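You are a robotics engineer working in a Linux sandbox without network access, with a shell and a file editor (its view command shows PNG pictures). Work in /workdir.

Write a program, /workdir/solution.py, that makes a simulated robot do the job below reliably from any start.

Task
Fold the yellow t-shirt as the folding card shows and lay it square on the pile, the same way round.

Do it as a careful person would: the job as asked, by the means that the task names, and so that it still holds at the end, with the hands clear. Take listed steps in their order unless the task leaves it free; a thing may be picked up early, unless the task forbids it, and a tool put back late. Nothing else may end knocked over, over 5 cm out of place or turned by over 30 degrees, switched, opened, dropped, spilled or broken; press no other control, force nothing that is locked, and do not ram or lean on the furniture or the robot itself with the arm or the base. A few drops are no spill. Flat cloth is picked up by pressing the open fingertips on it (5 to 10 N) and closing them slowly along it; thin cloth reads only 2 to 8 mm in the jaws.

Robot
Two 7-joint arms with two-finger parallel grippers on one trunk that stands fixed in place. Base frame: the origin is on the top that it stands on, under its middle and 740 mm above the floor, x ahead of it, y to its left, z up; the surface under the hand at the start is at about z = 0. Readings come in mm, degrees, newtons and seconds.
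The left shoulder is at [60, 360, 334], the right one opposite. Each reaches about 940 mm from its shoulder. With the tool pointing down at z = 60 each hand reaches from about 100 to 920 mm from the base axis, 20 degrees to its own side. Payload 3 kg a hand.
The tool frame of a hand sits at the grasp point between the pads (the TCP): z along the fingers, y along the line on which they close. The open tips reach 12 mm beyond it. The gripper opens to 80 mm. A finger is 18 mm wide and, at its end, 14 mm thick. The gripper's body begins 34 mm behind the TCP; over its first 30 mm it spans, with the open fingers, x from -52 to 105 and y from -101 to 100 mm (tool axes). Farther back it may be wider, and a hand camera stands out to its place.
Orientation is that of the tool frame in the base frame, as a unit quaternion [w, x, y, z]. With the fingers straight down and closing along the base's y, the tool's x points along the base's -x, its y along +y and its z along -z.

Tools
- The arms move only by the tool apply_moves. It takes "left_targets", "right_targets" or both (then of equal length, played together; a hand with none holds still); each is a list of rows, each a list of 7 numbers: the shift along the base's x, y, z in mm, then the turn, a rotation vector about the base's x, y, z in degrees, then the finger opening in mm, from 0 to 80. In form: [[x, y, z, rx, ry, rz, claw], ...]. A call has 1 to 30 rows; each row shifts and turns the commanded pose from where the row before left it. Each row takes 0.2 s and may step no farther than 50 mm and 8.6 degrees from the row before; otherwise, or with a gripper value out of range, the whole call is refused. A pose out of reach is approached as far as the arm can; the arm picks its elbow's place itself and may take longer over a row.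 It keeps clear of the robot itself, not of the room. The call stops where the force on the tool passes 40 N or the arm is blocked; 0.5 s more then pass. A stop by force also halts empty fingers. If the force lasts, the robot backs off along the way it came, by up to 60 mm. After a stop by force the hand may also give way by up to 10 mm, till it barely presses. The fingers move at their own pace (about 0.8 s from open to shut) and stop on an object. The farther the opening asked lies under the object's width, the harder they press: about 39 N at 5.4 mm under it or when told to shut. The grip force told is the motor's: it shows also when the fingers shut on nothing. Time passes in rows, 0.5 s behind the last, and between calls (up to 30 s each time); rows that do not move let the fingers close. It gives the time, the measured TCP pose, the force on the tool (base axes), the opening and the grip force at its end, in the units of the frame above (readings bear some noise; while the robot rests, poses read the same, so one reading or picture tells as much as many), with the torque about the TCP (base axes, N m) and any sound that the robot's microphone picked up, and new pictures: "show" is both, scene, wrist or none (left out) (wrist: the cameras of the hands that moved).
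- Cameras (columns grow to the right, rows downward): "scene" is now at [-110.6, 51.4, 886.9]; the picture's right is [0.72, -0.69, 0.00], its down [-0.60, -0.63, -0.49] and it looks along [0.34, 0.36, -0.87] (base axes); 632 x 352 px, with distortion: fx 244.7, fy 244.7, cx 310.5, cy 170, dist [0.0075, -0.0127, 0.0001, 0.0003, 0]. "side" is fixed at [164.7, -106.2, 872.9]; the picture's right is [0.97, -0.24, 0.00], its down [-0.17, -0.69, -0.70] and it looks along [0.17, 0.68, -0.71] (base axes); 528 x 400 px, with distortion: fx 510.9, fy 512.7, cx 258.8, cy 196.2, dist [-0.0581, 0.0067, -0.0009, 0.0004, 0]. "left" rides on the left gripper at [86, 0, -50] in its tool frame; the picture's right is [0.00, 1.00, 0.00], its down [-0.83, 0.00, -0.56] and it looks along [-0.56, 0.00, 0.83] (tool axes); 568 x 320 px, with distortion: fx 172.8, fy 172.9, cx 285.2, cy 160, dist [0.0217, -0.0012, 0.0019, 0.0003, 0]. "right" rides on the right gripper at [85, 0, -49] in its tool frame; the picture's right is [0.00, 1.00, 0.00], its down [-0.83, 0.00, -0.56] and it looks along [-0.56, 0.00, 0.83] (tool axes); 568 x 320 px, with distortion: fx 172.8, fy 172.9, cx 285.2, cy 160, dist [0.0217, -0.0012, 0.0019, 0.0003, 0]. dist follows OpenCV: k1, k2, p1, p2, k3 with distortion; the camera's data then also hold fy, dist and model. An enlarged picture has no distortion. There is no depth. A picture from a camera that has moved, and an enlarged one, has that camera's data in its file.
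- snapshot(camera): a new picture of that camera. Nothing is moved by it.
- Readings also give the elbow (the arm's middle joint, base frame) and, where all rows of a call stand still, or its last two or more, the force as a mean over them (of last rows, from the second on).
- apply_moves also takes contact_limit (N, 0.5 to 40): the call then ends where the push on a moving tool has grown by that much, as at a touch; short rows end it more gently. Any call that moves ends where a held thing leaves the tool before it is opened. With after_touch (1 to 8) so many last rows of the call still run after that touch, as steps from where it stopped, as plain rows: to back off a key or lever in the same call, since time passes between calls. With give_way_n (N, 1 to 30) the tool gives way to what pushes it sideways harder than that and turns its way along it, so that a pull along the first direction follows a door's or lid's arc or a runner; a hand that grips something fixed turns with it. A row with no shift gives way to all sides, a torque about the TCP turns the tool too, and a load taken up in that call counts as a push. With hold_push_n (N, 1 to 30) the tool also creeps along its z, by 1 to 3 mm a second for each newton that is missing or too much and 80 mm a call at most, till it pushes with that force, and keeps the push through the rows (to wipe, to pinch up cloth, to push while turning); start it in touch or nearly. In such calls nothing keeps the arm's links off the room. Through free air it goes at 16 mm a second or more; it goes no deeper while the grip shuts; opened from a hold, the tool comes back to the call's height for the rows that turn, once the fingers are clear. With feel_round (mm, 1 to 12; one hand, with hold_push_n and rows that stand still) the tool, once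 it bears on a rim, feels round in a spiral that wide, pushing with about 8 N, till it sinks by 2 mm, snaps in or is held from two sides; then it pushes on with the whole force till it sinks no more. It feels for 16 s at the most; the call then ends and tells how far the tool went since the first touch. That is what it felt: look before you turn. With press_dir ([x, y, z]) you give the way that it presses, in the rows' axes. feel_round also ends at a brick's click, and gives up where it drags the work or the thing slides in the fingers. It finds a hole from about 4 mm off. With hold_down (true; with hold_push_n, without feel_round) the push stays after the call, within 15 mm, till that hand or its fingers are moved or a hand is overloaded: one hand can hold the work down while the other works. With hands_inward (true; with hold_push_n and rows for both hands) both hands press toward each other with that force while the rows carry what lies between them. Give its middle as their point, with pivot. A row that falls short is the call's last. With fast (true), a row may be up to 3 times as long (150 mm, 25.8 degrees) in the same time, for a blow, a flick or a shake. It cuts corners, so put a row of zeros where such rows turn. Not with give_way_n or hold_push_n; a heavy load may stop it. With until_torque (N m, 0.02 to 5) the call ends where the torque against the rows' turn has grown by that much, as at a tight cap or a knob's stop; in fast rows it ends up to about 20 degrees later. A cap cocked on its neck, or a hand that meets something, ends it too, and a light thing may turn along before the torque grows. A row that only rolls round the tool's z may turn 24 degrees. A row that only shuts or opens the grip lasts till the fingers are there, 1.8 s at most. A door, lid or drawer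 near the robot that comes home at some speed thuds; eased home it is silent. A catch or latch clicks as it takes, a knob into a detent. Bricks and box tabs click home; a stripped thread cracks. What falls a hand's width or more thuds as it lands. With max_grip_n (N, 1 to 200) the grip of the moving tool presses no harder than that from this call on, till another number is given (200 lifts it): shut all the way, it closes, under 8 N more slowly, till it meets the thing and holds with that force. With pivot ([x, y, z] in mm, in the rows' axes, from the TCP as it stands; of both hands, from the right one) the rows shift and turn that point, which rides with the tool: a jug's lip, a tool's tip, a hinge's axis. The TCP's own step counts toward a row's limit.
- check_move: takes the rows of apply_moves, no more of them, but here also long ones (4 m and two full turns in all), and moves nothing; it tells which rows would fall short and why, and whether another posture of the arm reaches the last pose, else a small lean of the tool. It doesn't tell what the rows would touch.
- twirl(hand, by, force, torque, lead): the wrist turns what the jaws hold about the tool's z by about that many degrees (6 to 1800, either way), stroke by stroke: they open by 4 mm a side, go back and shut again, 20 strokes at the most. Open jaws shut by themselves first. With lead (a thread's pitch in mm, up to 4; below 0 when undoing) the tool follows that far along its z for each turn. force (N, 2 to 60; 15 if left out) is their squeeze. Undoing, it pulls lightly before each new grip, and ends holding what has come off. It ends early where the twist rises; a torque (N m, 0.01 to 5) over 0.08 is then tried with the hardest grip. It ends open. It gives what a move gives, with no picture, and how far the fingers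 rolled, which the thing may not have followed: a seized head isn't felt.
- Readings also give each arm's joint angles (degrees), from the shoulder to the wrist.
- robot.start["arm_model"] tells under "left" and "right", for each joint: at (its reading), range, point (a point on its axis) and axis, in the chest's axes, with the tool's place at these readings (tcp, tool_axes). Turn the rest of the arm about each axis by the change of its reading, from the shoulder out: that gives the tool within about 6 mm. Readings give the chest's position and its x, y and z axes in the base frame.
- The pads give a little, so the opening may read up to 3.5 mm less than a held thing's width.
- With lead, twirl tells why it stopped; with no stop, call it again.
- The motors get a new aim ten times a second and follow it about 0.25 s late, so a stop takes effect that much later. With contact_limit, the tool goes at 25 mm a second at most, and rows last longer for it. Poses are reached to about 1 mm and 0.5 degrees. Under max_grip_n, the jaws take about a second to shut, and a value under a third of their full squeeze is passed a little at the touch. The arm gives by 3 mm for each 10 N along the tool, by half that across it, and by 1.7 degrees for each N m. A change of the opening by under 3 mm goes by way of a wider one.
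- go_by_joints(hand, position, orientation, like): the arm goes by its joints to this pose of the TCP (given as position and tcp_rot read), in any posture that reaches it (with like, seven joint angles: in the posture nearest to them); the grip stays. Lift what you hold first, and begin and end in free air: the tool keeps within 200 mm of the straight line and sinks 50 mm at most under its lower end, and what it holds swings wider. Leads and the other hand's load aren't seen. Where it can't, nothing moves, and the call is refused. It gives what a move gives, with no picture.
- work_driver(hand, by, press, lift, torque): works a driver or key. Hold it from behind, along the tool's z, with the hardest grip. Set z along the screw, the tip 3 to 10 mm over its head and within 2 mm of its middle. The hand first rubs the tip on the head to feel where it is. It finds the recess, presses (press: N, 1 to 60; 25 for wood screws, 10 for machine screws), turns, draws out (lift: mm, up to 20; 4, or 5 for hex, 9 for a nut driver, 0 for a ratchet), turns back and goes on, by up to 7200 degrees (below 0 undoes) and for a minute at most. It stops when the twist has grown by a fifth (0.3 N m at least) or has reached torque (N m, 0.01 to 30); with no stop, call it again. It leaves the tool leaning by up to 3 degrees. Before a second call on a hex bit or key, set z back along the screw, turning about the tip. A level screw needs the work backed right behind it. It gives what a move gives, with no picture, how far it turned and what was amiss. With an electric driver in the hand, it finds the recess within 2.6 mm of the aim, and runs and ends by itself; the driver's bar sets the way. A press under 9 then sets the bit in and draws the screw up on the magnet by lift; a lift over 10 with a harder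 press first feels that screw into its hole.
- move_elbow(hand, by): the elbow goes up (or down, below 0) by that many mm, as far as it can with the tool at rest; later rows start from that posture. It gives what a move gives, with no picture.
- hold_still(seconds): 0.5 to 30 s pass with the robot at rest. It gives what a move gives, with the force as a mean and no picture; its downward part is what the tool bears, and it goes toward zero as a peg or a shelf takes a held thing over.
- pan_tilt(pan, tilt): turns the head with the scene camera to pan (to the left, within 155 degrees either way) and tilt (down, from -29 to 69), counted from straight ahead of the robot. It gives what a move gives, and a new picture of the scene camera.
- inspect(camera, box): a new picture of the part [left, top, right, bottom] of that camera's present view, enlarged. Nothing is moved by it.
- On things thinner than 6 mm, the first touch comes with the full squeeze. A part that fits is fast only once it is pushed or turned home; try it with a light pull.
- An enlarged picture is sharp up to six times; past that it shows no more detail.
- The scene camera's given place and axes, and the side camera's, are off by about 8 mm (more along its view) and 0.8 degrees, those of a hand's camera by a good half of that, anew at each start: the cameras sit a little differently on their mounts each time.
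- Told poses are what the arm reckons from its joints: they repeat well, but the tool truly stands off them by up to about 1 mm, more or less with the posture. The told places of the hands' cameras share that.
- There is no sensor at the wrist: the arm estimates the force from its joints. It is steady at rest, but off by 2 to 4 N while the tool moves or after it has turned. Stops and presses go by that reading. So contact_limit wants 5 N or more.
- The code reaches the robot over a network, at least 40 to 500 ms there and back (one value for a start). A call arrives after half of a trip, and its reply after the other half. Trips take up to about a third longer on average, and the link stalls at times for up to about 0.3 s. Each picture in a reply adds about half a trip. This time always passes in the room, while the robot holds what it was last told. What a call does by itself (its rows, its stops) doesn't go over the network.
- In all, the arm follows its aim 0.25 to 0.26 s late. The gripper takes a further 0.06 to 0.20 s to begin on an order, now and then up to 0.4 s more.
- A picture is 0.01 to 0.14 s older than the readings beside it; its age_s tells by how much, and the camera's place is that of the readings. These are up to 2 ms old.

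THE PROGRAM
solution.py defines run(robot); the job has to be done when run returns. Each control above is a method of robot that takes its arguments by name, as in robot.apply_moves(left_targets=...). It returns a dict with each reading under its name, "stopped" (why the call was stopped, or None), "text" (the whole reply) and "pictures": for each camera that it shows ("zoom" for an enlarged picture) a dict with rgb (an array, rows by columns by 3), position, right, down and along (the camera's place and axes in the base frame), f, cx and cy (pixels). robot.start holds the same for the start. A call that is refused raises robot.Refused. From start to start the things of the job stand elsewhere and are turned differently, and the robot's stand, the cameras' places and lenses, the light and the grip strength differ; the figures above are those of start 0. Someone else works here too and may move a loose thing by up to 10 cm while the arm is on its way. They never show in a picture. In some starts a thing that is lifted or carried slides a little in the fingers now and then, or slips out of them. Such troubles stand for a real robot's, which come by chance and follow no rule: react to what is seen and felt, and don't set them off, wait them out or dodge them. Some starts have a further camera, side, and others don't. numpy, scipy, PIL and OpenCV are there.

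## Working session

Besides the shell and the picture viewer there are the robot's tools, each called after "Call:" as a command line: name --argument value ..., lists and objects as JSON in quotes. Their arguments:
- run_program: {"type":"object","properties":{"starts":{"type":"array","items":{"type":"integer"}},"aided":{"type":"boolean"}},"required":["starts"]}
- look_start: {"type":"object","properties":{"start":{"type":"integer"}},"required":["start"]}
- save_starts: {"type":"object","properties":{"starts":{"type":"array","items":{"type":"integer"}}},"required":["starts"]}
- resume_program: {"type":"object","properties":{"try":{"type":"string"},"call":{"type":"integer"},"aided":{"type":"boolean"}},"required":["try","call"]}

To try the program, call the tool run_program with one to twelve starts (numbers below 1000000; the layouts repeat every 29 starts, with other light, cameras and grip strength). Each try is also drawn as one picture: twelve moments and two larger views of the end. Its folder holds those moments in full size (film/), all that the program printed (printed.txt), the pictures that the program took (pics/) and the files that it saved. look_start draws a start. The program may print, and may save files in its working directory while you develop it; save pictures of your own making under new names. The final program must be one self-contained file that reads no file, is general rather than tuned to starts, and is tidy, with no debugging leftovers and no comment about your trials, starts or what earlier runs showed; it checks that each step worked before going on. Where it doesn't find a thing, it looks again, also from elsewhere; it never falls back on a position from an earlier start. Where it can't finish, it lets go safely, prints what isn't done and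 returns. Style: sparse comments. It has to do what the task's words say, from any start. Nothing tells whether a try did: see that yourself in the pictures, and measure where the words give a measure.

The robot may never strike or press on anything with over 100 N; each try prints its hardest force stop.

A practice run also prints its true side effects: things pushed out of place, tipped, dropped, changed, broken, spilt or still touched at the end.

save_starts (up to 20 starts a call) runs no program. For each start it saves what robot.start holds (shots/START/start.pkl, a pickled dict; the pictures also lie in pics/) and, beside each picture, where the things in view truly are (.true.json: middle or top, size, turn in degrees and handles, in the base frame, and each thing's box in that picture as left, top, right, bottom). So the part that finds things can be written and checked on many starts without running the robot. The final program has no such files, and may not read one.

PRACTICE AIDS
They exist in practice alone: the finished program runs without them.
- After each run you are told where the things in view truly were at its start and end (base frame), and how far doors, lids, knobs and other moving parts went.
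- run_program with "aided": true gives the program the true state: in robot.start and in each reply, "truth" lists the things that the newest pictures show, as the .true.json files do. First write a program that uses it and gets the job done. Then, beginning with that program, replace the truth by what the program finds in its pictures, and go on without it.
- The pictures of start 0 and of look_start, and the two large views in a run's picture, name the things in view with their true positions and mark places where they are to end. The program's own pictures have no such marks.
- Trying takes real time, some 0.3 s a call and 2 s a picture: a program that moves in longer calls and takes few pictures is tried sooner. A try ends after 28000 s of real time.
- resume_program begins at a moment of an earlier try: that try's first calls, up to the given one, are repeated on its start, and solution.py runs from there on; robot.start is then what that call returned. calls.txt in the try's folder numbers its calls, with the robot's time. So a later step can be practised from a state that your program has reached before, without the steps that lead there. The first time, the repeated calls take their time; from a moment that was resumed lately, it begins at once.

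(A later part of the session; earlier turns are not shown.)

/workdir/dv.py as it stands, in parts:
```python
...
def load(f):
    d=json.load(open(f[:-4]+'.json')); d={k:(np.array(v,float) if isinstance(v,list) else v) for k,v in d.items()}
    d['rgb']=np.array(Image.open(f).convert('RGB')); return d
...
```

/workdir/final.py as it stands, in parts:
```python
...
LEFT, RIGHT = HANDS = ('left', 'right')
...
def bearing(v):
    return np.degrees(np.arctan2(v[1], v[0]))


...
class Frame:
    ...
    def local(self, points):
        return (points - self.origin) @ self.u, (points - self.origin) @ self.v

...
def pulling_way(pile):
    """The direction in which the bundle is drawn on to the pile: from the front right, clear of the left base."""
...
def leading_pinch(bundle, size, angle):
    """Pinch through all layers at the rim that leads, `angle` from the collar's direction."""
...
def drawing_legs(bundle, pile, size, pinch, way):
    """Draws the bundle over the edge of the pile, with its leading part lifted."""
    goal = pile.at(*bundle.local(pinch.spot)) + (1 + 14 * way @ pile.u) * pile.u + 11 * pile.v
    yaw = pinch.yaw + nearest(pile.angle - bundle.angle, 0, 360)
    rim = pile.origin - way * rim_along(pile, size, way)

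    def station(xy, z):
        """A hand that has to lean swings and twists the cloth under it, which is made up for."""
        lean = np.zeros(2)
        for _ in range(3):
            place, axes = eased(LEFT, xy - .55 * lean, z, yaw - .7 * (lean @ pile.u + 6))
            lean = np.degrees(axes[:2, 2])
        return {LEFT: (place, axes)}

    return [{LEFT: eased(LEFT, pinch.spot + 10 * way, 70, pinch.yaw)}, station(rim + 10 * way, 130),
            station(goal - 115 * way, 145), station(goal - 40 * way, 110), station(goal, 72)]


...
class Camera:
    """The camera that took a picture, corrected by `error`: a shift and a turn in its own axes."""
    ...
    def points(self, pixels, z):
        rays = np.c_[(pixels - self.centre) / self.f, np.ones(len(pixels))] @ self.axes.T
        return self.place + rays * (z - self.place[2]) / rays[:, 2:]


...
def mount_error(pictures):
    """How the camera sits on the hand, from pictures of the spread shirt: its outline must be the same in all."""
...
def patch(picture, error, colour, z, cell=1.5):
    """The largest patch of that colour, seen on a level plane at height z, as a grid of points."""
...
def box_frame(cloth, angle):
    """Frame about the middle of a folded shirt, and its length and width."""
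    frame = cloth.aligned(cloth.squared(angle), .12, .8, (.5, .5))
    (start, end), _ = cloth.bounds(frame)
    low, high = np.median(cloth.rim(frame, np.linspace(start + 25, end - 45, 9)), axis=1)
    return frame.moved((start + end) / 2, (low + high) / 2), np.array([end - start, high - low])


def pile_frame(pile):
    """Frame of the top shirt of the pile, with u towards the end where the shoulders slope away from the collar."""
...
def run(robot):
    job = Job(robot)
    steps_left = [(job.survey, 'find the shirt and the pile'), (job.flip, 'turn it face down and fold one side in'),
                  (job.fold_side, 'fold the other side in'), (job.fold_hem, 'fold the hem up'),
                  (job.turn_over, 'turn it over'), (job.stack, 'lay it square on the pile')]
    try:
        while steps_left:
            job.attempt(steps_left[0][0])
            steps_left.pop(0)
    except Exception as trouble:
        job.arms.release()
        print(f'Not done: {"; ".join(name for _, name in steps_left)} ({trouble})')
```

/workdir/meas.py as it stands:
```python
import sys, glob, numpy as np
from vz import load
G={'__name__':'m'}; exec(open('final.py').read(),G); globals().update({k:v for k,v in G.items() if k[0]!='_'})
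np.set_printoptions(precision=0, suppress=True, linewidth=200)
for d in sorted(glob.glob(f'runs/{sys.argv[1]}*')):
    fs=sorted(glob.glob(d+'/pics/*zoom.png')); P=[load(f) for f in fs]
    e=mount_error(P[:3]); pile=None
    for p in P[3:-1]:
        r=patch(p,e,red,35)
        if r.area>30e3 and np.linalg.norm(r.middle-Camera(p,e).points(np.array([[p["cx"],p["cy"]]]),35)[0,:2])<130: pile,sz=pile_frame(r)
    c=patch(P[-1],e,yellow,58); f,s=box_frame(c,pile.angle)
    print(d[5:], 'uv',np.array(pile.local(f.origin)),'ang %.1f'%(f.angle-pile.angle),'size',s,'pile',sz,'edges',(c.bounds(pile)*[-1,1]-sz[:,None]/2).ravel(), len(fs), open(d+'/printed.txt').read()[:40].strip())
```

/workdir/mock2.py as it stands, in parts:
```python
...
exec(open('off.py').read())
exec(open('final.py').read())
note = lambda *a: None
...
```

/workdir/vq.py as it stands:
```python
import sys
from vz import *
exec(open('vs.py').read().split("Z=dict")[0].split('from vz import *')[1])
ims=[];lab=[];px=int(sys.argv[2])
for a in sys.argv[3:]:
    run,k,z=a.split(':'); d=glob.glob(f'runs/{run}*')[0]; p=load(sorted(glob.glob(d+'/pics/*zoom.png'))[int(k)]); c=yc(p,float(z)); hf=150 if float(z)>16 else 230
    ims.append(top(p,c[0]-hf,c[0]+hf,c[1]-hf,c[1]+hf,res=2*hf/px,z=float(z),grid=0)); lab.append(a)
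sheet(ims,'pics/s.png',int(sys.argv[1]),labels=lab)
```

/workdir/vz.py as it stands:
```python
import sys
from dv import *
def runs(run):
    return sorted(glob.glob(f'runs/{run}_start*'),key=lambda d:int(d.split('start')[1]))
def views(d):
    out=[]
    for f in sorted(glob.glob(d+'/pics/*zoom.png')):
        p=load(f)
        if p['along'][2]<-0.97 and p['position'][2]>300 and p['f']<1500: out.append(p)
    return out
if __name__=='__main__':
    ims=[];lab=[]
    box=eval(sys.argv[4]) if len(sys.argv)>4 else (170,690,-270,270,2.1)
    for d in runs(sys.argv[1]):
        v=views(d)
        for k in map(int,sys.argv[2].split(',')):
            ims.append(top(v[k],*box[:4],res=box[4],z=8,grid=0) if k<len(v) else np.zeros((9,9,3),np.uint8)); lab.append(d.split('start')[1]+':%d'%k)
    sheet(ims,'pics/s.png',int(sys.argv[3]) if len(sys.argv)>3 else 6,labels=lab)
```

```bash
cd /workdir && python meas.py 089; for d in runs/089*; do echo $d; cut -c1-260 $d/log.txt 2>/dev/null | head -8; done; python vq.py 5 270 $(for n in 580 609 638 587 616 578 607 575 579 583; do echo 089_start$n:-1:58; done)
```

```text
089_start575 uv [-11.  -4.] ang -1.3 size [218. 191.] pile [213. 176.] edges [12. -9. 13.  4.] 11 
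089_start578 uv [-8.  8.] ang -0.9 size [217. 190.] pile [213. 176.] edges [10. -6.  3. 16.] 12 
089_start579 uv [-19.  -5.] ang -2.6 size [217. 180.] pile [212. 175.] edges [ 22. -17.  18.   1.] 12 
089_start580 uv [-5. -1.] ang 1.1 size [210. 192.] pile [213. 176.] edges [ 4. -6. 10. 10.] 14 
089_start583 uv [10.  6.] ang -0.6 size [217. 188.] pile [213. 175.] edges [-7. 12.  1. 13.] 12 
089_start587 uv [ 2. -2.] ang 2.0 size [209. 184.] pile [213. 174.] edges [-4.  1. 10.  3.] 12 
089_start607 uv [-2.  1.] ang 2.4 size [217. 193.] pile [213. 176.] edges [ 6.  0.  8. 12.] 12 
089_start609 uv [-2.  4.] ang 2.9 size [211. 190.] pile [213. 175.] edges [ 4. -1.  7. 16.] 14 
089_start616 uv [-0. -2.] ang -0.3 size [213. 187.] pile [213. 175.] edges [ 0. -1.  9.  6.] 14 
089_start638 uv [-3.  3.] ang 2.7 size [212. 182.] pile [213. 175.] edges [ 3. -4.  4. 10.] 14 
runs/089_start575
runs/089_start578
runs/089_start579
runs/089_start580
117.6 fold_hem>carry_over>take>pinch>descend>move>play None [] | [354. 444.  16.] F[-1. -4.  3.] j3=-148 | [355. 300.  18.] F[5. 4. 5.] j3=2
118.6 fold_hem>carry_over>take>pinch>press>play None [] | [354. 444.  16.] F[-2. -5.  5.] j3=-145 | [355. 300.  17.] F[5. 3. 5.] j3=2
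120.3 fold_hem>carry_over>take>pinch>shut>play None [] | [373. 444.  22.] F[-1. -3. -1.] j3=-140 | [375. 299.  24.] F[4. 3. 3.] j3=2
125.7 fold_hem>carry_over>carry>move>play None [] | [566. 439.  50.] F[-2. -4.  0.] j3=-133 | [567. 296.  51.] F[5. 3. 2.] j3=8
127.0 fold_hem>carry_over>grip>play None [] | [566. 439.  50.] F[-1. -4.  0.] j3=-133 | [567. 296.  51.] F[4. 4. 2.] j3=8
128.3 fold_hem>carry_over>move>play None [] | [601. 439.  45.] F[-1. -3.  0.] j3=-134 | [602. 295.  44.] F[3. 4. 3.] j3=9
129.7 fold_hem>carry_over>rise>move>play None [] | [571. 474. 200.] F[-1. -3.  0.] j3=-112 | [572. 260. 200.] F[5. 2. 2.] j3=3
131.6 fold_hem>see_folded>see_shirt>find>look>park_right>travel>move>play None [] | [571. 474. 200.] F[-1. -3.  0.] j3=-112 | [448. 111. 331.] F[4. 4. 2.] j3=2
runs/089_start583
runs/089_start587
133.1 fold_hem>carry_over>take>pinch>descend>move>play None [] | [348. 472.  17.] F[2. 0. 2.] j3=-120 | [316. 332.  16.] F[-2. -1.  0.] j3=1
134.3 fold_hem>carry_over>take>pinch>press>play None [] | [348. 472.  16.] F[1. 0. 2.] j3=-120 | [316. 333.  15.] F[-1. -2.  3.] j3=1
135.4 fold_hem>carry_over>take>pinch>press>play None [] | [348. 472.  16.] F[1. 1. 3.] j3=-120 | [316. 333.  15.] F[-2. -2.  3.] j3=1
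137.4 fold_hem>carry_over>take>pinch>shut>play None [] | [366. 467.  23.] F[2. 0. 0.] j3=-118 | [336. 328.  20.] F[-2. -0. -0.] j3=1
143.5 fold_hem>carry_over>carry>move>play None [] | [560. 417.  50.] F[ 1.  1. -0.] j3=-120 | [528. 277.  51.] F[-3. -1. -0.] j3=9
145.8 fold_hem>carry_over>grip>play None [] | [560. 417.  50.] F[ 1.  1. -0.] j3=-120 | [527. 276.  50.] F[-2. -2.  1.] j3=9
147.2 fold_hem>carry_over>move>play None [] | [598. 407.  45.] F[2. 0. 0.] j3=-122 | [566. 267.  45.] F[-2. -1.  1.] j3=9
148.7 fold_hem>carry_over>rise>move>play None [] | [567. 448. 200.] F[ 2.  0. -1.] j3=-97 | [536. 236. 200.] F[-2. -2. -1.] j3=2
runs/089_start607
runs/089_start609
135.5 fold_hem>carry_over>take>pinch>descend>move>play None [] | [351. 443.  17.] F[4. 2. 2.] j3=-148 | [354. 299.  17.] F[0. 2. 0.] j3=2
136.8 fold_hem>carry_over>take>pinch>press>play None [] | [352. 442.  16.] F[4. 2. 2.] j3=-144 | [354. 299.  16.] F[-0.  0.  1.] j3=2
138.0 fold_hem>carry_over>take>pinch>press>play None [] | [352. 442.  16.] F[4. 2. 4.] j3=-141 | [354. 299.  16.] F[-0.  0.  1.] j3=2
140.1 fold_hem>carry_over>take>pinch>shut>play None [] | [371. 443.  23.] F[7. 1. 2.] j3=-138 | [374. 299.  22.] F[-0.  0. -2.] j3=2
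145.7 fold_hem>carry_over>carry>move>play None [] | [543. 447.  49.] F[ 4. -0.  2.] j3=-131 | [548. 302.  50.] F[-2.  1. -2.] j3=8
147.3 fold_hem>carry_over>grip>play None [] | [543. 447.  50.] F[ 6. -0.  1.] j3=-131 | [548. 302.  50.] F[-1.  1. -2.] j3=8
148.7 fold_hem>carry_over>move>play None [] | [577. 447.  45.] F[ 5.  2. -0.] j3=-133 | [584. 303.  44.] F[-2.  1. -2.] j3=8
150.4 fold_hem>carry_over>rise>move>play None [] | [546. 480. 200.] F[6. 0. 2.] j3=-104 | [553. 266. 200.] F[-2.  2. -3.] j3=3
runs/089_start616
145.2 fold_hem>carry_over>take>pinch>descend>move>play None [] | [334. 474.  17.] F[-1. -1.  2.] j3=-121 | [310. 332.  17.] F[0. 2. 0.] j3=1
146.4 fold_hem>carry_over>take>pinch>press>play None [] | [334. 474.  17.] F[-2. -2.  5.] j3=-121 | [310. 332.  16.] F[0. 2. 3.] j3=1
147.7 fold_hem>carry_over>take>pinch>press>play None [] | [334. 474.  17.] F[-2. -2.  5.] j3=-121 | [310. 332.  16.] F[-0.  2.  3.] j3=1
149.8 fold_hem>carry_over>take>pinch>shut>play None [] | [352. 470.  22.] F[-1. -3. -1.] j3=-119 | [330. 328.  22.] F[-1.  3. -2.] j3=1
155.3 fold_hem>carry_over>carry>move>play None [] | [548. 429.  50.] F[-2. -3. -3.] j3=-121 | [522. 287.  50.] F[-1.  3. -3.] j3=6
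161.4 fold_hem>carry_over>grip>play None [] | [548. 429.  50.] F[-2. -4. -4.] j3=-121 | [522. 286.  50.] F[-1.  2. -4.] j3=6
163.0 fold_hem>carry_over>move>play None [] | [582. 420.  45.] F[-1. -3. -0.] j3=-122 | [557. 278.  45.] F[-1.  2. -1.] j3=6
165.4 fold_hem>carry_over>rise>move>play None [] | [552. 460. 200.] F[-2. -3. -1.] j3=-95 | [529. 248. 200.] F[-2.  4.  0.] j3=3
runs/089_start638
134.1 fold_hem>carry_over>take>pinch>descend>move>play None [] | [355. 444.  16.] F[-4. -4.  1.] j3=-146 | [351. 301.  17.] F[-1. -1.  4.] j3=2
135.3 fold_hem>carry_over>take>pinch>press>play None [] | [355. 444.  16.] F[-5. -1.  4.] j3=-144 | [351. 301.  16.] F[-2. -2.  4.] j3=2
136.5 fold_hem>carry_over>take>pinch>press>play None [] | [355. 444.  15.] F[-4. -1.  7.] j3=-140 | [351. 301.  16.] F[-2. -1.  4.] j3=2
138.6 fold_hem>carry_over>take>pinch>shut>play None [] | [374. 444.  22.] F[-4. -0. -0.] j3=-137 | [371. 300.  22.] F[-1.  0.  0.] j3=2
144.0 fold_hem>carry_over>carry>move>play None [] | [554. 442.  50.] F[-4. -3.  1.] j3=-131 | [556. 299.  51.] F[-1.  0.  3.] j3=7
145.6 fold_hem>carry_over>grip>play None [] | [553. 442.  50.] F[-3. -3.  0.] j3=-131 | [555. 299.  50.] F[-1. -0.  2.] j3=7
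147.1 fold_hem>carry_over>move>play None [] | [588. 442.  45.] F[-6. -3. -0.] j3=-132 | [591. 298.  46.] F[-0.  1.  2.] j3=8
148.7 fold_hem>carry_over>rise>move>play None [] | [558. 476. 200.] F[-4. -2. -2.] j3=-106 | [561. 262. 200.] F[-2. -0.  1.] j3=3
```

View /workdir/pics/s.png

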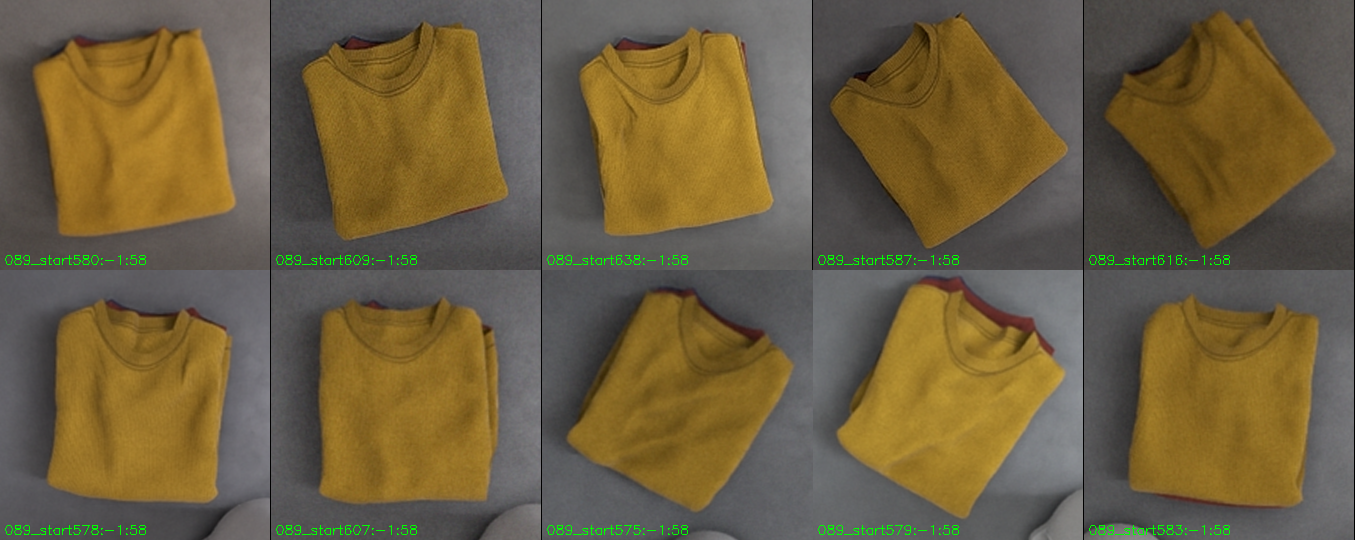

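```bash
cd /workdir && cat > x8.py <<'EOF'
import sys, glob, numpy as np, pickle
from vz import load
G={'__name__':'m'}; exec(open('final.py').read(),G); globals().update({k:v for k,v in G.items() if k[0]!='_'})
np.set_printoptions(precision=1, suppress=True, linewidth=200)
R=[]
for d in sorted(sum((glob.glob(f'runs/{r}_*') for r in sys.argv[2:]),[])):
    if 'Not done' in open(d+'/printed.txt').read(): continue
    fs=sorted(glob.glob(d+'/pics/*zoom.png')); P=[load(f) for f in fs]
    e=mount_error(P[:3]); pile=None
    for p in P[-2:2:-1]:
        r=patch(p,e,red,35)
        if r.area>30e3 and np.linalg.norm(r.middle-Camera(p,e).points(np.array([[p["cx"],p["cy"]]]),35)[0,:2])<130: pile,sz=pile_frame(r); break
    f,s=box_frame(patch(P[-1],e,yellow,58),pile.angle)
    b,bs=box_frame(patch(P[-2],e,yellow,15),pile.angle); way=pulling_way(pile); al=bearing(way)-pile.angle
    pin=leading_pinch(b,bs,al); legs=drawing_legs(b,pile,sz,pin,way); lean=np.degrees(legs[-1][LEFT][1][:2,2])
    R.append((d[5:],[int(d.split('start')[1])%29,al,*pile.local(f.origin),f.angle-pile.angle,*s,b.angle-pile.angle,*bs,lean@pile.u,lean@pile.v]))
pickle.dump(R,open(sys.argv[1],'wb'))
EOF
(python x8.py /tmp/a.pk 077 081 089 & python x8.py /tmp/b.pk 086 087; wait); python - <<'EOF'
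import pickle,numpy as np
np.set_printoptions(precision=1, suppress=True, linewidth=200)
R=sorted(pickle.load(open('/tmp/a.pk','rb'))+pickle.load(open('/tmp/b.pk','rb')),key=lambda r:r[1][1])
print('L alpha u v ang | L W | bang bL bW leanu leanv')
for n,r in R: print(n[:3]+n[9:],*[f'{x:.0f}' for x in r])
EOF
```

```text
L alpha u v ang | L W | bang bL bW leanu leanv
086539 17 89 10 -5 0 221 191 -2 224 191 -20 7
077481 17 90 11 2 -2 211 189 -1 203 185 -20 7
081525 3 95 6 -0 -1 215 189 0 212 185 -23 5
087554 3 95 9 -2 3 216 184 2 220 191 -23 5
086537 15 95 0 3 -2 211 181 -2 214 180 -4 0
089583 3 95 10 6 -1 217 188 -1 215 185 -23 5
087558 7 97 2 -3 3 207 185 -4 211 191 0 0
089616 7 97 -0 -2 -0 213 187 -2 211 180 0 0
081529 7 97 1 0 -0 209 185 0 208 181 0 0
089587 7 97 2 -2 2 209 184 -3 215 182 0 0
077500 7 97 0 -8 -1 205 183 -0 211 174 0 0
086544 22 99 -1 1 1 209 189 -1 211 190 -16 1
087548 26 100 7 3 0 219 191 0 220 188 -21 2
081530 8 100 1 -4 0 218 189 -0 224 193 0 0
087555 4 103 -1 1 -3 210 178 0 212 183 -21 -3
081526 4 103 -0 3 -1 213 180 1 215 186 -21 -3
086545 23 103 0 -4 -3 208 181 -1 215 185 -14 -1
086538 16 104 3 -7 -3 218 187 -1 224 187 -18 1
077480 16 104 1 -2 -4 217 178 -1 226 182 -18 2
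087552 1 105 -3 1 -1 211 190 -1 213 190 -3 -2
077477 13 119 -4 1 -1 214 191 1 217 189 -15 -3
086535 13 119 0 2 -0 216 191 -1 217 194 -14 -3
081531 9 120 -1 -2 3 214 190 -1 218 185 -2 -3
087560 9 120 -3 4 1 215 184 -1 217 182 -2 -3
089609 0 123 -2 4 3 211 190 -1 213 189 0 0
089638 0 124 -3 3 3 212 182 1 214 181 0 0
081522 0 124 -3 4 4 209 184 3 212 182 0 0
089580 0 124 -5 -1 1 210 192 -1 213 192 0 0
077475 11 125 -4 7 7 212 192 1 217 184 -15 -6
081533 11 126 -2 1 3 208 184 -0 211 184 -15 -6
077478 14 126 -4 -1 -2 214 184 -1 214 191 -8 -11
086536 14 126 -3 5 2 212 187 -1 208 190 -7 -10
081528 6 130 -7 0 -2 216 190 -2 215 182 -9 -13
086540 18 130 -3 -5 1 221 194 1 221 186 -4 -7
086541 19 131 -0 2 4 213 191 -1 214 190 -5 -13
077483 19 131 0 9 6 215 184 1 216 187 -6 -13
077474 10 133 -2 1 0 210 191 1 210 196 -17 -10
081532 10 133 2 -0 2 215 185 0 215 186 -17 -9
077469 5 133 -1 2 3 214 178 1 213 185 -15 -9
081527 5 133 1 1 4 218 182 -0 218 188 -15 -9
086534 12 134 -5 2 3 215 184 1 213 187 -11 -9
089607 27 136 -2 1 2 217 193 1 213 183 -8 -13
089578 27 136 -8 8 -1 217 190 -0 216 185 -8 -14
087549 27 136 -8 -3 1 216 190 1 217 187 -8 -14
077484 20 137 -5 -2 3 217 192 1 219 185 -3 -9
086542 20 137 -9 -5 -0 221 193 1 217 184 -3 -9
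077488 24 140 -1 6 2 217 192 1 216 191 -9 -15
077492 28 140 -4 0 1 215 192 -0 211 193 0 0
081524 2 140 -7 -3 -3 216 182 -1 219 184 -7 -10
089575 24 140 -11 -4 -1 218 191 -2 214 194 -9 -15
089579 28 140 -19 -5 -3 217 180 1 215 182 -0 -2
086543 21 140 -4 1 4 210 186 0 213 188 0 0
087546 24 140 -12 -1 5 216 186 -0 211 192 -9 -15
087547 25 140 -1 0 1 218 192 -0 217 195 -2 -8
087550 28 140 -0 1 3 214 181 0 216 187 0 0
087553 2 140 -3 2 0 217 182 1 217 183 -7 -10
```

```bash
cd /workdir && python - <<'EOF'
import pickle,numpy as np
np.set_printoptions(precision=2, suppress=True, linewidth=200)
R=np.array([r for n,r in pickle.load(open('/tmp/a.pk','rb'))+pickle.load(open('/tmp/b.pk','rb'))])
c=np.cos(np.radians(R[:,1]))
for name,y in (('u',R[:,2]),('v',R[:,3]),('ang',R[:,4])):
    for cols in ([c*0+1,c],[c*0+1,c,R[:,10]],[c*0+1,c,R[:,10],R[:,11]]):
        A=np.array(cols).T; x=np.linalg.lstsq(A,y,rcond=None)[0]; r=y-A@x
        print(name,x,'sd',r.std().round(2),'range',r.min().round(1),r.max().round(1),'raw',y.mean().round(1),y.std().round(1))
EOF
```

```text
u [ 5.18 14.06] sd 3.73 range -13.5 6.5 raw -1.5 5.3
u [ 2.52 12.16 -0.2 ] sd 3.45 range -12.3 6.7 raw -1.5 5.3
u [ 1.35  8.13 -0.22  0.21] sd 3.35 range -13.8 5.5 raw -1.5 5.3
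v [-0.94 -2.51] sd 3.47 range -7.7 8.2 raw 0.3 3.5
v [-2.34 -3.5  -0.1 ] sd 3.39 range -6.9 8.4 raw 0.3 3.5
v [-2.17 -2.92 -0.1  -0.03] sd 3.38 range -6.9 8.2 raw 0.3 3.5
ang [-0.76 -3.27] sd 2.25 range -4.9 5.4 raw 0.8 2.4
ang [-0.23 -2.9   0.04] sd 2.23 range -4.9 5.7 raw 0.8 2.4
ang [-0.4  -3.48  0.04  0.03] sd 2.23 range -4.9 5.7 raw 0.8 2.4
```

```bash
cd /workdir && python - <<'EOF'
s=open('final.py').read()
def rep(a,b):
    global s
    assert s.count(a)==1,(a,s.count(a)); s=s.replace(a,b)
rep("(1 + 14 * way @ pile.u) * pile.u","(4 * way @ pile.u - 1) * pile.u")
rep("xy - .55 * lean","xy - .4 * lean")
open('final.py','w').write(s)
EOF
cp final.py solution.py; cp final.py final_090.py; python -m py_compile solution.py; grep -n "open(\|import \|print(" solution.py
```

```text
6:from contextlib import suppress
8:import cv2
9:import numpy as np
10:from scipy.ndimage import gaussian_filter, map_coordinates
11:from scipy.optimize import least_squares
12:from scipy.spatial.transform import Rotation
938:        print(f'Not done: {"; ".join(name for _, name in steps_left)} ({trouble})')
```

Call:
run_program --starts '[667,668,669,670,671,673,674,684,687,691,694,695]'

```text
start 667: the program ran to its end; ended at 311 s after 134 calls; force stops 0; side effects: none; picture: runs/090_start667/film.png
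truly, at the start (base frame, mm): yellow t-shirt middle [436.0, 451.0, 2.0], its own corners (two of the hem, then the upper outer ends) [[193.0, 600.0, 2.0], [217.0, 268.0, 2.0], [568.0, 207.0, 3.0], [533.0, 710.0, 3.0]], the middle of its top edge [638.0, 465.0, 2.0], 100% lying open; leaflet middle [689.0, -50.0, 133.0], turned -90.0 degrees; black thumb nut middle [436.0, -46.0, 70.0], turned -90.0 degrees; small wire guard middle [350.0, 40.0, 77.0], turned -90.0 degrees; cracked propeller middle [350.0, 40.0, 40.0], turned -70.0 degrees; exhaust fan middle [350.0, 40.0, 37.0], turned -90.0 degrees; folded red t-shirt middle [275.0, 783.0, 31.0], turned -83.0 degrees; scrap tray middle [472.0, -200.0, 13.0], turned -90.0 degrees; black thumb nut middle [264.0, 126.0, 70.0], turned -90.0 degrees; folded blue t-shirt middle [287.0, 792.0, 10.0], turned -85.0 degrees; new propeller middle [270.0, -185.0, 13.0], turned -93.0 degrees
truly, at the end (base frame, mm): yellow t-shirt middle [268.0, 783.0, 53.0], its own corners (two of the hem, then the upper outer ends) [[347.0, 842.0, 50.0], [375.0, 775.0, 48.0], [274.0, 807.0, 62.0], [294.0, 754.0, 47.0]], the middle of its top edge [367.0, 825.0, 47.0], 28% lying open; folded red t-shirt middle [275.0, 783.0, 31.0], turned -83.0 degrees; folded blue t-shirt middle [287.0, 792.0, 10.0], turned -85.0 degrees; worm shaft middle [390.0, -640.0, 19.0], turned -90.0 degrees; shaft rest middle [390.0, -640.0, 11.0], turned -90.0 degrees

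start 668: the program ran to its end; ended at 242 s after 112 calls; force stops 0; side effects: none; picture: runs/090_start668/film.png
truly, at the start (base frame, mm): yellow t-shirt middle [436.0, 300.0, 2.0], its own corners (two of the hem, then the upper outer ends) [[193.0, 450.0, 2.0], [217.0, 118.0, 2.0], [568.0, 57.0, 3.0], [533.0, 560.0, 3.0]], the middle of its top edge [639.0, 315.0, 2.0], 100% lying open; small wire guard middle [350.0, -110.0, 77.0], turned -90.0 degrees; spinner nut middle [350.0, -110.0, 61.0], turned -90.0 degrees; cracked propeller middle [350.0, -110.0, 40.0], turned -70.0 degrees; exhaust fan middle [350.0, -110.0, 37.0], turned -90.0 degrees; black thumb nut middle [436.0, -196.0, 70.0], turned -90.0 degrees; leaflet middle [689.0, -200.0, 133.0], turned -90.0 degrees; folded red t-shirt middle [249.0, 595.0, 31.0], turned -64.0 degrees; folded blue t-shirt middle [256.0, 600.0, 10.0], turned -67.0 degrees; folding card middle [657.0, 754.0, 107.0], turned -91.0 degrees
truly, at the end (base frame, mm): yellow t-shirt middle [240.0, 593.0, 53.0], its own corners (two of the hem, then the upper outer ends) [[289.0, 669.0, 51.0], [330.0, 619.0, 48.0], [258.0, 619.0, 65.0], [293.0, 604.0, 47.0]], the middle of its top edge [335.0, 641.0, 43.0], 29% lying open; folded red t-shirt middle [249.0, 595.0, 31.0], turned -64.0 degrees; folded blue t-shirt middle [256.0, 600.0, 10.0], turned -67.0 degrees; black thumb nut middle [436.0, -196.0, 70.0], turned -90.0 degrees; scrap tray middle [472.0, -350.0, 13.0], turned -90.0 degrees; new propeller middle [270.0, -335.0, 13.0], turned -93.0 degrees

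start 669: the program ran to its end; ended at 214 s after 104 calls; force stops 0; side effects: none; picture: runs/090_start669/film.png
truly, at the start (base frame, mm): yellow t-shirt middle [436.0, 0.0, 2.0], its own corners (two of the hem, then the upper outer ends) [[193.0, 150.0, 2.0], [217.0, -182.0, 2.0], [568.0, -243.0, 3.0], [533.0, 260.0, 3.0]], the middle of its top edge [639.0, 15.0, 2.0], 100% lying open; folding card middle [676.0, 371.0, 107.0], turned -86.0 degrees; leaflet middle [689.0, -500.0, 133.0], turned -90.0 degrees; folded red t-shirt middle [344.0, 392.0, 31.0], turned -120.0 degrees; folded blue t-shirt middle [352.0, 395.0, 10.0], turned -123.0 degrees; small wire guard middle [350.0, -410.0, 77.0], turned -90.0 degrees; spinner nut middle [350.0, -410.0, 61.0], turned -90.0 degrees; cracked propeller middle [350.0, -410.0, 40.0], turned -70.0 degrees; exhaust fan middle [350.0, -410.0, 37.0], turned -90.0 degrees; black thumb nut middle [264.0, -324.0, 70.0], turned -90.0 degrees
truly, at the end (base frame, mm): yellow t-shirt middle [334.0, 397.0, 53.0], its own corners (two of the hem, then the upper outer ends) [[431.0, 376.0, 51.0], [404.0, 338.0, 48.0], [368.0, 401.0, 65.0], [345.0, 352.0, 50.0]], the middle of its top edge [426.0, 344.0, 46.0], 27% lying open; small wire guard middle [350.0, -410.0, 77.0], turned -90.0 degrees; black thumb nut middle [436.0, -496.0, 70.0], turned -90.0 degrees; spinner nut middle [350.0, -410.0, 61.0], turned -90.0 degrees; cracked propeller middle [350.0, -410.0, 40.0], turned -70.0 degrees; exhaust fan middle [350.0, -410.0, 37.0], turned -90.0 degrees; black thumb nut middle [264.0, -324.0, 70.0], turned -90.0 degrees; folded red t-shirt middle [344.0, 392.0, 31.0], turned -120.0 degrees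; folded blue t-shirt middle [352.0, 395.0, 10.0], turned -123.0 degrees; leaflet middle [689.0, -500.0, 133.0], turned -90.0 degrees; folding card middle [676.0, 371.0, 107.0], turned -86.0 degrees

start 670: the program ran to its end; ended at 219 s after 111 calls; force stops 1, the hardest at 40 N; side effects: none; picture: runs/090_start670/film.png
truly, at the start (base frame, mm): yellow t-shirt middle [436.0, -99.0, 2.0], its own corners (two of the hem, then the upper outer ends) [[193.0, 50.0, 2.0], [217.0, -282.0, 2.0], [568.0, -343.0, 3.0], [533.0, 160.0, 3.0]], the middle of its top edge [639.0, -85.0, 2.0], 100% lying open; folding card middle [657.0, 333.0, 107.0], turned -94.0 degrees; small wire guard middle [350.0, -510.0, 77.0], turned -90.0 degrees; black thumb nut middle [436.0, -596.0, 70.0], turned -90.0 degrees; cracked propeller middle [350.0, -510.0, 40.0], turned -70.0 degrees; leaflet middle [689.0, -600.0, 133.0], turned -90.0 degrees; exhaust fan middle [350.0, -510.0, 37.0], turned -90.0 degrees; black thumb nut middle [264.0, -424.0, 70.0], turned -90.0 degrees
truly, at the end (base frame, mm): yellow t-shirt middle [269.0, 225.0, 54.0], its own corners (two of the hem, then the upper outer ends) [[370.0, 255.0, 50.0], [346.0, 186.0, 59.0], [302.0, 243.0, 46.0], [308.0, 215.0, 64.0]], the middle of its top edge [373.0, 200.0, 45.0], 26% lying open; small wire guard middle [350.0, -510.0, 77.0], turned -90.0 degrees; black thumb nut middle [264.0, -424.0, 70.0], turned -90.0 degrees; black thumb nut middle [436.0, -596.0, 70.0], turned -90.0 degrees; folded red t-shirt middle [273.0, 224.0, 31.0], turned -96.0 degrees; cracked propeller middle [350.0, -510.0, 40.0], turned -70.0 degrees; exhaust fan middle [350.0, -510.0, 37.0],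 turned -90.0 degrees; folded blue t-shirt middle [283.0, 221.0, 10.0], turned -98.0 degrees

start 671: the program ran to its end; ended at 239 s after 110 calls; force stops 0; side effects: none; picture: runs/090_start671/film.png
truly, at the start (base frame, mm): yellow t-shirt middle [436.0, 100.0, 2.0], its own corners (two of the hem, then the upper outer ends) [[193.0, 250.0, 2.0], [217.0, -82.0, 2.0], [568.0, -143.0, 3.0], [533.0, 360.0, 3.0]], the middle of its top edge [639.0, 115.0, 2.0], 100% lying open; folding card middle [662.0, 548.0, 107.0], turned -88.0 degrees; leaflet middle [689.0, -400.0, 133.0], turned -90.0 degrees; folded red t-shirt middle [292.0, 453.0, 31.0], turned -64.0 degrees; folded blue t-shirt middle [299.0, 459.0, 10.0], turned -67.0 degrees; black thumb nut middle [436.0, -396.0, 70.0], turned -90.0 degrees; small wire guard middle [350.0, -310.0, 77.0], turned -90.0 degrees
truly, at the end (base frame, mm): yellow t-shirt middle [285.0, 450.0, 54.0], its own corners (two of the hem, then the upper outer ends) [[352.0, 517.0, 52.0], [369.0, 461.0, 50.0], [295.0, 482.0, 63.0], [328.0, 438.0, 47.0]], the middle of its top edge [374.0, 506.0, 47.0], 26% lying open; black thumb nut middle [436.0, -396.0, 70.0], turned -90.0 degrees; small wire guard middle [350.0, -310.0, 77.0], turned -90.0 degrees; folded red t-shirt middle [292.0, 453.0, 31.0], turned -64.0 degrees; cracked propeller middle [350.0, -310.0, 40.0], turned -70.0 degrees; exhaust fan middle [350.0, -310.0, 37.0], turned -90.0 degrees; folded blue t-shirt middle [299.0, 459.0, 10.0], turned -67.0 degrees; black thumb nut middle [264.0, -224.0, 70.0], turned -90.0 degrees; scrap tray middle [472.0, -550.0, 13.0], turned -90.0 degrees; new propeller middle [270.0, -535.0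, 13.0], turned -93.0 degrees; leaflet middle [689.0, -400.0, 133.0], turned -90.0 degrees

start 673: the program ran to its end; ended at 250 s after 111 calls; force stops 0; side effects: none; picture: runs/090_start673/film.png
truly, at the start (base frame, mm): yellow t-shirt middle [436.0, 201.0, 2.0], its own corners (two of the hem, then the upper outer ends) [[193.0, 350.0, 2.0], [217.0, 18.0, 2.0], [568.0, -43.0, 3.0], [533.0, 460.0, 3.0]], the middle of its top edge [638.0, 215.0, 2.0], 100% lying open; small wire guard middle [350.0, -210.0, 77.0], turned -90.0 degrees; cracked propeller middle [350.0, -210.0, 40.0], turned -70.0 degrees; exhaust fan middle [350.0, -210.0, 37.0], turned -90.0 degrees; folded red t-shirt middle [250.0, 525.0, 31.0], turned -88.0 degrees; black thumb nut middle [436.0, -296.0, 70.0], turned -90.0 degrees; folded blue t-shirt middle [260.0, 529.0, 10.0], turned -91.0 degrees; leaflet middle [689.0, -300.0, 133.0], turned -90.0 degrees; folding card middle [651.0, 646.0, 107.0], turned -93.0 degrees
truly, at the end (base frame, mm): yellow t-shirt middle [250.0, 505.0, 52.0], its own corners (two of the hem, then the upper outer ends) [[318.0, 543.0, 50.0], [324.0, 458.0, 51.0], [311.0, 481.0, 52.0], [276.0, 473.0, 46.0]], the middle of its top edge [354.0, 509.0, 43.0], 29% lying open; black thumb nut middle [436.0, -296.0, 70.0], turned -90.0 degrees; folded red t-shirt middle [250.0, 525.0, 31.0], turned -88.0 degrees; small wire guard middle [350.0, -210.0, 77.0], turned -90.0 degrees; folded blue t-shirt middle [260.0, 529.0, 10.0], turned -91.0 degrees
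Not done: lay it square on the pile (the edges stand off the pile's by: [[-5. 14.]
 [36.  0.]] mm, where 0 were expected)

start 674: the program ran to its end; ended at 274 s after 136 calls; force stops 0; side effects: none; picture: runs/090_start674/film.png
truly, at the start (base frame, mm): yellow t-shirt middle [402.0, 425.0, 2.0], its own corners (two of the hem, then the upper outer ends) [[161.0, 578.0, 2.0], [181.0, 245.0, 2.0], [532.0, 180.0, 3.0], [502.0, 684.0, 3.0]], the middle of its top edge [605.0, 437.0, 2.0], 100% lying open; leaflet middle [639.0, -50.0, 133.0], turned -90.0 degrees; black thumb nut middle [386.0, -46.0, 70.0], turned -90.0 degrees; small wire guard middle [300.0, 40.0, 77.0], turned -90.0 degrees; spinner nut middle [300.0, 40.0, 61.0], turned -90.0 degrees; cracked propeller middle [300.0, 40.0, 40.0], turned -70.0 degrees; exhaust fan middle [300.0, 40.0, 37.0], turned -90.0 degrees
truly, at the end (base frame, mm): yellow t-shirt middle [263.0, 837.0, 52.0], its own corners (two of the hem, then the upper outer ends) [[323.0, 931.0, 54.0], [364.0, 874.0, 49.0], [239.0, 869.0, 60.0], [288.0, 806.0, 50.0]], the middle of its top edge [347.0, 901.0, 55.0], 28% lying open; folded red t-shirt middle [274.0, 839.0, 31.0], turned -56.0 degrees; folded blue t-shirt middle [279.0, 844.0, 10.0], turned -59.0 degrees; worm shaft middle [340.0, -641.0, 19.0], turned -90.0 degrees; folding card middle [630.0, 899.0, 107.0], turned -90.0 degrees

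start 684: the program ran to its end; ended at 247 s after 112 calls; force stops 0; side effects: none; picture: runs/090_start684/film.png
truly, at the start (base frame, mm): yellow t-shirt middle [436.0, -100.0, 2.0], its own corners (two of the hem, then the upper outer ends) [[193.0, 50.0, 2.0], [217.0, -282.0, 2.0], [568.0, -343.0, 3.0], [533.0, 160.0, 3.0]], the middle of its top edge [639.0, -85.0, 2.0], 100% lying open; folding card middle [627.0, 349.0, 107.0], turned -85.0 degrees; small wire guard middle [350.0, -510.0, 77.0], turned -90.0 degrees; leaflet middle [689.0, -600.0, 133.0], turned -90.0 degrees; black thumb nut middle [436.0, -596.0, 70.0], turned -90.0 degrees; cracked propeller middle [350.0, -510.0, 40.0], turned -70.0 degrees; exhaust fan middle [350.0, -510.0, 37.0], turned -90.0 degrees; folded red t-shirt middle [270.0, 189.0, 31.0], turned -90.0 degrees; black thumb nut middle [264.0, -424.0, 70.0], turned -90.0 degrees; folded blue t-shirt middle [280.0, 192.0, 10.0], turned -93.0 degrees
truly, at the end (base frame, mm): yellow t-shirt middle [268.0, 198.0, 53.0], its own corners (two of the hem, then the upper outer ends) [[365.0, 246.0, 49.0], [346.0, 174.0, 51.0], [292.0, 208.0, 48.0], [297.0, 171.0, 55.0]], the middle of its top edge [369.0, 184.0, 43.0], 28% lying open; small wire guard middle [350.0, -510.0, 77.0], turned -90.0 degrees; black thumb nut middle [264.0, -424.0, 70.0], turned -90.0 degrees; black thumb nut middle [436.0, -596.0, 70.0], turned -90.0 degrees; folded red t-shirt middle [270.0, 190.0, 31.0], turned -90.0 degrees; cracked propeller middle [350.0, -510.0, 40.0], turned -70.0 degrees; exhaust fan middle [350.0, -510.0, 37.0], turned -90.0 degrees; folded blue t-shirt middle [280.0, 192.0, 10.0], turned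 -93.0 degrees

start 687: the program ran to its end; ended at 252 s after 111 calls; force stops 0; side effects: none; picture: runs/090_start687/film.png
truly, at the start (base frame, mm): yellow t-shirt middle [436.0, 201.0, 2.0], its own corners (two of the hem, then the upper outer ends) [[193.0, 350.0, 2.0], [217.0, 18.0, 2.0], [568.0, -43.0, 3.0], [533.0, 460.0, 3.0]], the middle of its top edge [638.0, 215.0, 2.0], 100% lying open; folding card middle [656.0, 625.0, 107.0], turned -85.0 degrees; small wire guard middle [350.0, -210.0, 77.0], turned -90.0 degrees; folded red t-shirt middle [223.0, 565.0, 31.0], turned -96.0 degrees; folded blue t-shirt middle [233.0, 562.0, 10.0], turned -98.0 degrees; cracked propeller middle [350.0, -210.0, 40.0], turned -70.0 degrees; exhaust fan middle [350.0, -210.0, 37.0], turned -90.0 degrees; black thumb nut middle [436.0, -296.0, 70.0], turned -90.0 degrees; leaflet middle [689.0, -300.0, 133.0], turned -90.0 degrees
truly, at the end (base frame, mm): yellow t-shirt middle [216.0, 568.0, 53.0], its own corners (two of the hem, then the upper outer ends) [[307.0, 599.0, 51.0], [303.0, 544.0, 56.0], [241.0, 600.0, 60.0], [257.0, 522.0, 52.0]], the middle of its top edge [322.0, 560.0, 43.0], 27% lying open; black thumb nut middle [436.0, -296.0, 70.0], turned -90.0 degrees; folded red t-shirt middle [223.0, 565.0, 31.0], turned -96.0 degrees; small wire guard middle [350.0, -210.0, 77.0], turned -90.0 degrees; folded blue t-shirt middle [233.0, 562.0, 10.0], turned -98.0 degrees; scrap tray middle [472.0, -450.0, 13.0], turned -90.0 degrees; spinner nut middle [350.0, -210.0, 61.0], turned -90.0 degrees; new propeller middle [270.0, -435.0, 13.0], turned -93.0 degrees; cracked propeller middle [350.0, -210.0, 40.0], turned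 -70.0 degrees; exhaust fan middle [350.0, -210.0, 37.0], turned -90.0 degrees; leaflet middle [689.0, -300.0, 133.0], turned -90.0 degrees

start 691: the program ran to its end; ended at 198 s after 103 calls; force stops 0; side effects: none; picture: runs/090_start691/film.png
truly, at the start (base frame, mm): yellow t-shirt middle [436.0, 1.0, 2.0], its own corners (two of the hem, then the upper outer ends) [[193.0, 150.0, 2.0], [217.0, -182.0, 2.0], [568.0, -243.0, 3.0], [533.0, 260.0, 3.0]], the middle of its top edge [639.0, 15.0, 2.0], 100% lying open; leaflet middle [689.0, -500.0, 133.0], turned -90.0 degrees; black thumb nut middle [436.0, -496.0, 70.0], turned -90.0 degrees; small wire guard middle [350.0, -410.0, 77.0], turned -90.0 degrees; spinner nut middle [350.0, -410.0, 61.0], turned -90.0 degrees; folding card middle [600.0, 441.0, 107.0], turned -87.0 degrees; cracked propeller middle [350.0, -410.0, 40.0], turned -70.0 degrees; exhaust fan middle [350.0, -410.0, 37.0], turned -90.0 degrees; folded red t-shirt middle [315.0, 386.0, 31.0], turned -121.0 degrees; black thumb nut middle [264.0, -324.0, 70.0], turned -90.0 degrees; folded blue t-shirt middle [323.0, 389.0, 10.0], turned -123.0 degrees
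truly, at the end (base frame, mm): yellow t-shirt middle [311.0, 389.0, 54.0], its own corners (two of the hem, then the upper outer ends) [[408.0, 390.0, 52.0], [368.0, 309.0, 52.0], [338.0, 397.0, 67.0], [327.0, 349.0, 47.0]], the middle of its top edge [402.0, 339.0, 46.0], 27% lying open; small wire guard middle [350.0, -410.0, 77.0], turned -90.0 degrees; black thumb nut middle [436.0, -496.0, 70.0], turned -90.0 degrees; spinner nut middle [350.0, -410.0, 61.0], turned -90.0 degrees; cracked propeller middle [350.0, -410.0, 40.0], turned -70.0 degrees; exhaust fan middle [350.0, -410.0, 37.0], turned -90.0 degrees; folded red t-shirt middle [315.0, 386.0, 31.0], turned -121.0 degrees; black thumb nut middle [264.0, -324.0, 70.0], turned -90.0 degrees; folded blue t-shirt middle [323.0, 389.0, 10.0], turned -123.0 degrees; folding card middle [600.0, 441.0, 107.0], turned -87.0 degrees; leaflet middle [689.0, -500.0, 133.0], turned -90.0 degrees

start 694: the program ran to its end; ended at 273 s after 113 calls; force stops 0; side effects: none; picture: runs/090_start694/film.png
truly, at the start (base frame, mm): yellow t-shirt middle [452.0, 175.0, 2.0], its own corners (two of the hem, then the upper outer ends) [[210.0, 326.0, 2.0], [232.0, -6.0, 2.0], [584.0, -68.0, 3.0], [549.0, 435.0, 3.0]], the middle of its top edge [654.0, 189.0, 2.0], 100% lying open; folding card middle [630.0, 644.0, 107.0], turned -99.0 degrees; folded red t-shirt middle [263.0, 511.0, 31.0], turned -95.0 degrees; folded blue t-shirt middle [273.0, 510.0, 10.0], turned -97.0 degrees; leaflet middle [689.0, -300.0, 133.0], turned -90.0 degrees; small wire guard middle [350.0, -210.0, 77.0], turned -90.0 degrees
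truly, at the end (base frame, mm): yellow t-shirt middle [254.0, 515.0, 53.0], its own corners (two of the hem, then the upper outer ends) [[339.0, 555.0, 53.0], [356.0, 475.0, 49.0], [275.0, 528.0, 66.0], [289.0, 477.0, 49.0]], the middle of its top edge [359.0, 520.0, 49.0], 27% lying open; black thumb nut middle [436.0, -296.0, 70.0], turned -90.0 degrees; folded red t-shirt middle [263.0, 511.0, 31.0], turned -95.0 degrees; folded blue t-shirt middle [273.0, 510.0, 10.0], turned -97.0 degrees; small wire guard middle [350.0, -210.0, 77.0], turned -90.0 degrees; scrap tray middle [472.0, -450.0, 13.0], turned -90.0 degrees; spinner nut middle [350.0, -210.0, 61.0], turned -90.0 degrees; new propeller middle [270.0, -435.0, 13.0], turned -93.0 degrees; cracked propeller middle [350.0, -210.0, 40.0], turned -70.0 degrees; exhaust fan middle [350.0, -210.0, 37.0], turned -90.0 degrees; leaflet middle [689.0, -300.0, 133.0], turned -90.0 degrees

start 695: the program ran to its end; ended at 250 s after 111 calls; force stops 0; side effects: none; picture: runs/090_start695/film.png
truly, at the start (base frame, mm): yellow t-shirt middle [436.0, 201.0, 2.0], its own corners (two of the hem, then the upper outer ends) [[193.0, 350.0, 2.0], [217.0, 18.0, 2.0], [568.0, -43.0, 3.0], [533.0, 460.0, 3.0]], the middle of its top edge [638.0, 215.0, 2.0], 100% lying open; folding card middle [676.0, 598.0, 107.0], turned -85.0 degrees; folded red t-shirt middle [263.0, 551.0, 31.0], turned -118.0 degrees; folded blue t-shirt middle [272.0, 554.0, 10.0], turned -121.0 degrees; leaflet middle [689.0, -300.0, 133.0], turned -90.0 degrees; small wire guard middle [350.0, -210.0, 77.0], turned -90.0 degrees; cracked propeller middle [350.0, -210.0, 40.0], turned -70.0 degrees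; exhaust fan middle [350.0, -210.0, 37.0], turned -90.0 degrees; black thumb nut middle [264.0, -124.0, 70.0], turned -90.0 degrees
truly, at the end (base frame, mm): yellow t-shirt middle [255.0, 558.0, 53.0], its own corners (two of the hem, then the upper outer ends) [[349.0, 533.0, 51.0], [331.0, 494.0, 49.0], [281.0, 564.0, 67.0], [270.0, 506.0, 59.0]], the middle of its top edge [349.0, 510.0, 48.0], 26% lying open; black thumb nut middle [436.0, -296.0, 70.0], turned -90.0 degrees; folded red t-shirt middle [263.0, 551.0, 31.0], turned -118.0 degrees; folded blue t-shirt middle [272.0, 554.0, 10.0], turned -121.0 degrees; small wire guard middle [350.0, -210.0, 77.0], turned -90.0 degrees; scrap tray middle [472.0, -450.0, 13.0], turned -90.0 degrees; spinner nut middle [350.0, -210.0, 61.0], turned -90.0 degrees; new propeller middle [270.0, -435.0, 13.0], turned -93.0 degrees; cracked propeller middle [350.0, -210.0, 40.0], turned -70.0 degrees; exhaust fan middle [350.0, -210.0, 37.0], turned -90.0 degrees; leaflet middle [689.0, -300.0, 133.0], turned -90.0 degrees
```

```bash
cd /workdir && python meas.py 090; python vq.py 4 330 $(for n in 667 668 669 670 671 673 674 684 687 691 694 695; do echo 090_start$n:-1:58; done)
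```

```text
090_start667 uv [ 3. -0.] ang 6.4 size [206. 204.] pile [213. 175.] edges [-7.  3. 15. 23.] 14 
090_start668 uv [-1. -1.] ang 4.3 size [211. 197.] pile [213. 176.] edges [ 1. -1. 14. 23.] 12 
090_start669 uv [-1. -3.] ang -1.0 size [217. 188.] pile [214. 176.] edges [2. 0. 9. 4.] 11 
090_start670 uv [ 6. -0.] ang -3.0 size [212. 187.] pile [212. 176.] edges [-5.  5.  8.  8.] 12 
090_start671 uv [ 3. -3.] ang 0.2 size [211. 183.] pile [213. 176.] edges [-4.  1.  7.  2.] 12 
090_start673 uv [  8. -19.] ang -8.0 size [233. 198.] pile [212. 174.] edges [-5. 14. 36.  0.] 12 Not done: lay it square on the pile (the
090_start674 uv [1. 2.] ang 1.3 size [210. 190.] pile [212. 174.] edges [-3. -0.  8. 10.] 14 
090_start684 uv [7. 6.] ang 0.5 size [213. 196.] pile [213. 175.] edges [-6.  7.  5. 17.] 13 
090_start687 uv [2. 1.] ang 3.2 size [216. 181.] pile [214. 176.] edges [-0.  3.  4.  7.] 12 
090_start691 uv [ 3. -3.] ang 1.5 size [212. 183.] pile [212. 175.] edges [-3.  3.  7.  5.] 11 
090_start694 uv [-2.  2.] ang 1.7 size [212. 192.] pile [213. 176.] edges [ 2. -3.  8. 14.] 12 
090_start695 uv [-2. -0.] ang 0.4 size [213. 183.] pile [213. 176.] edges [ 2. -2.  4.  4.] 12 
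```

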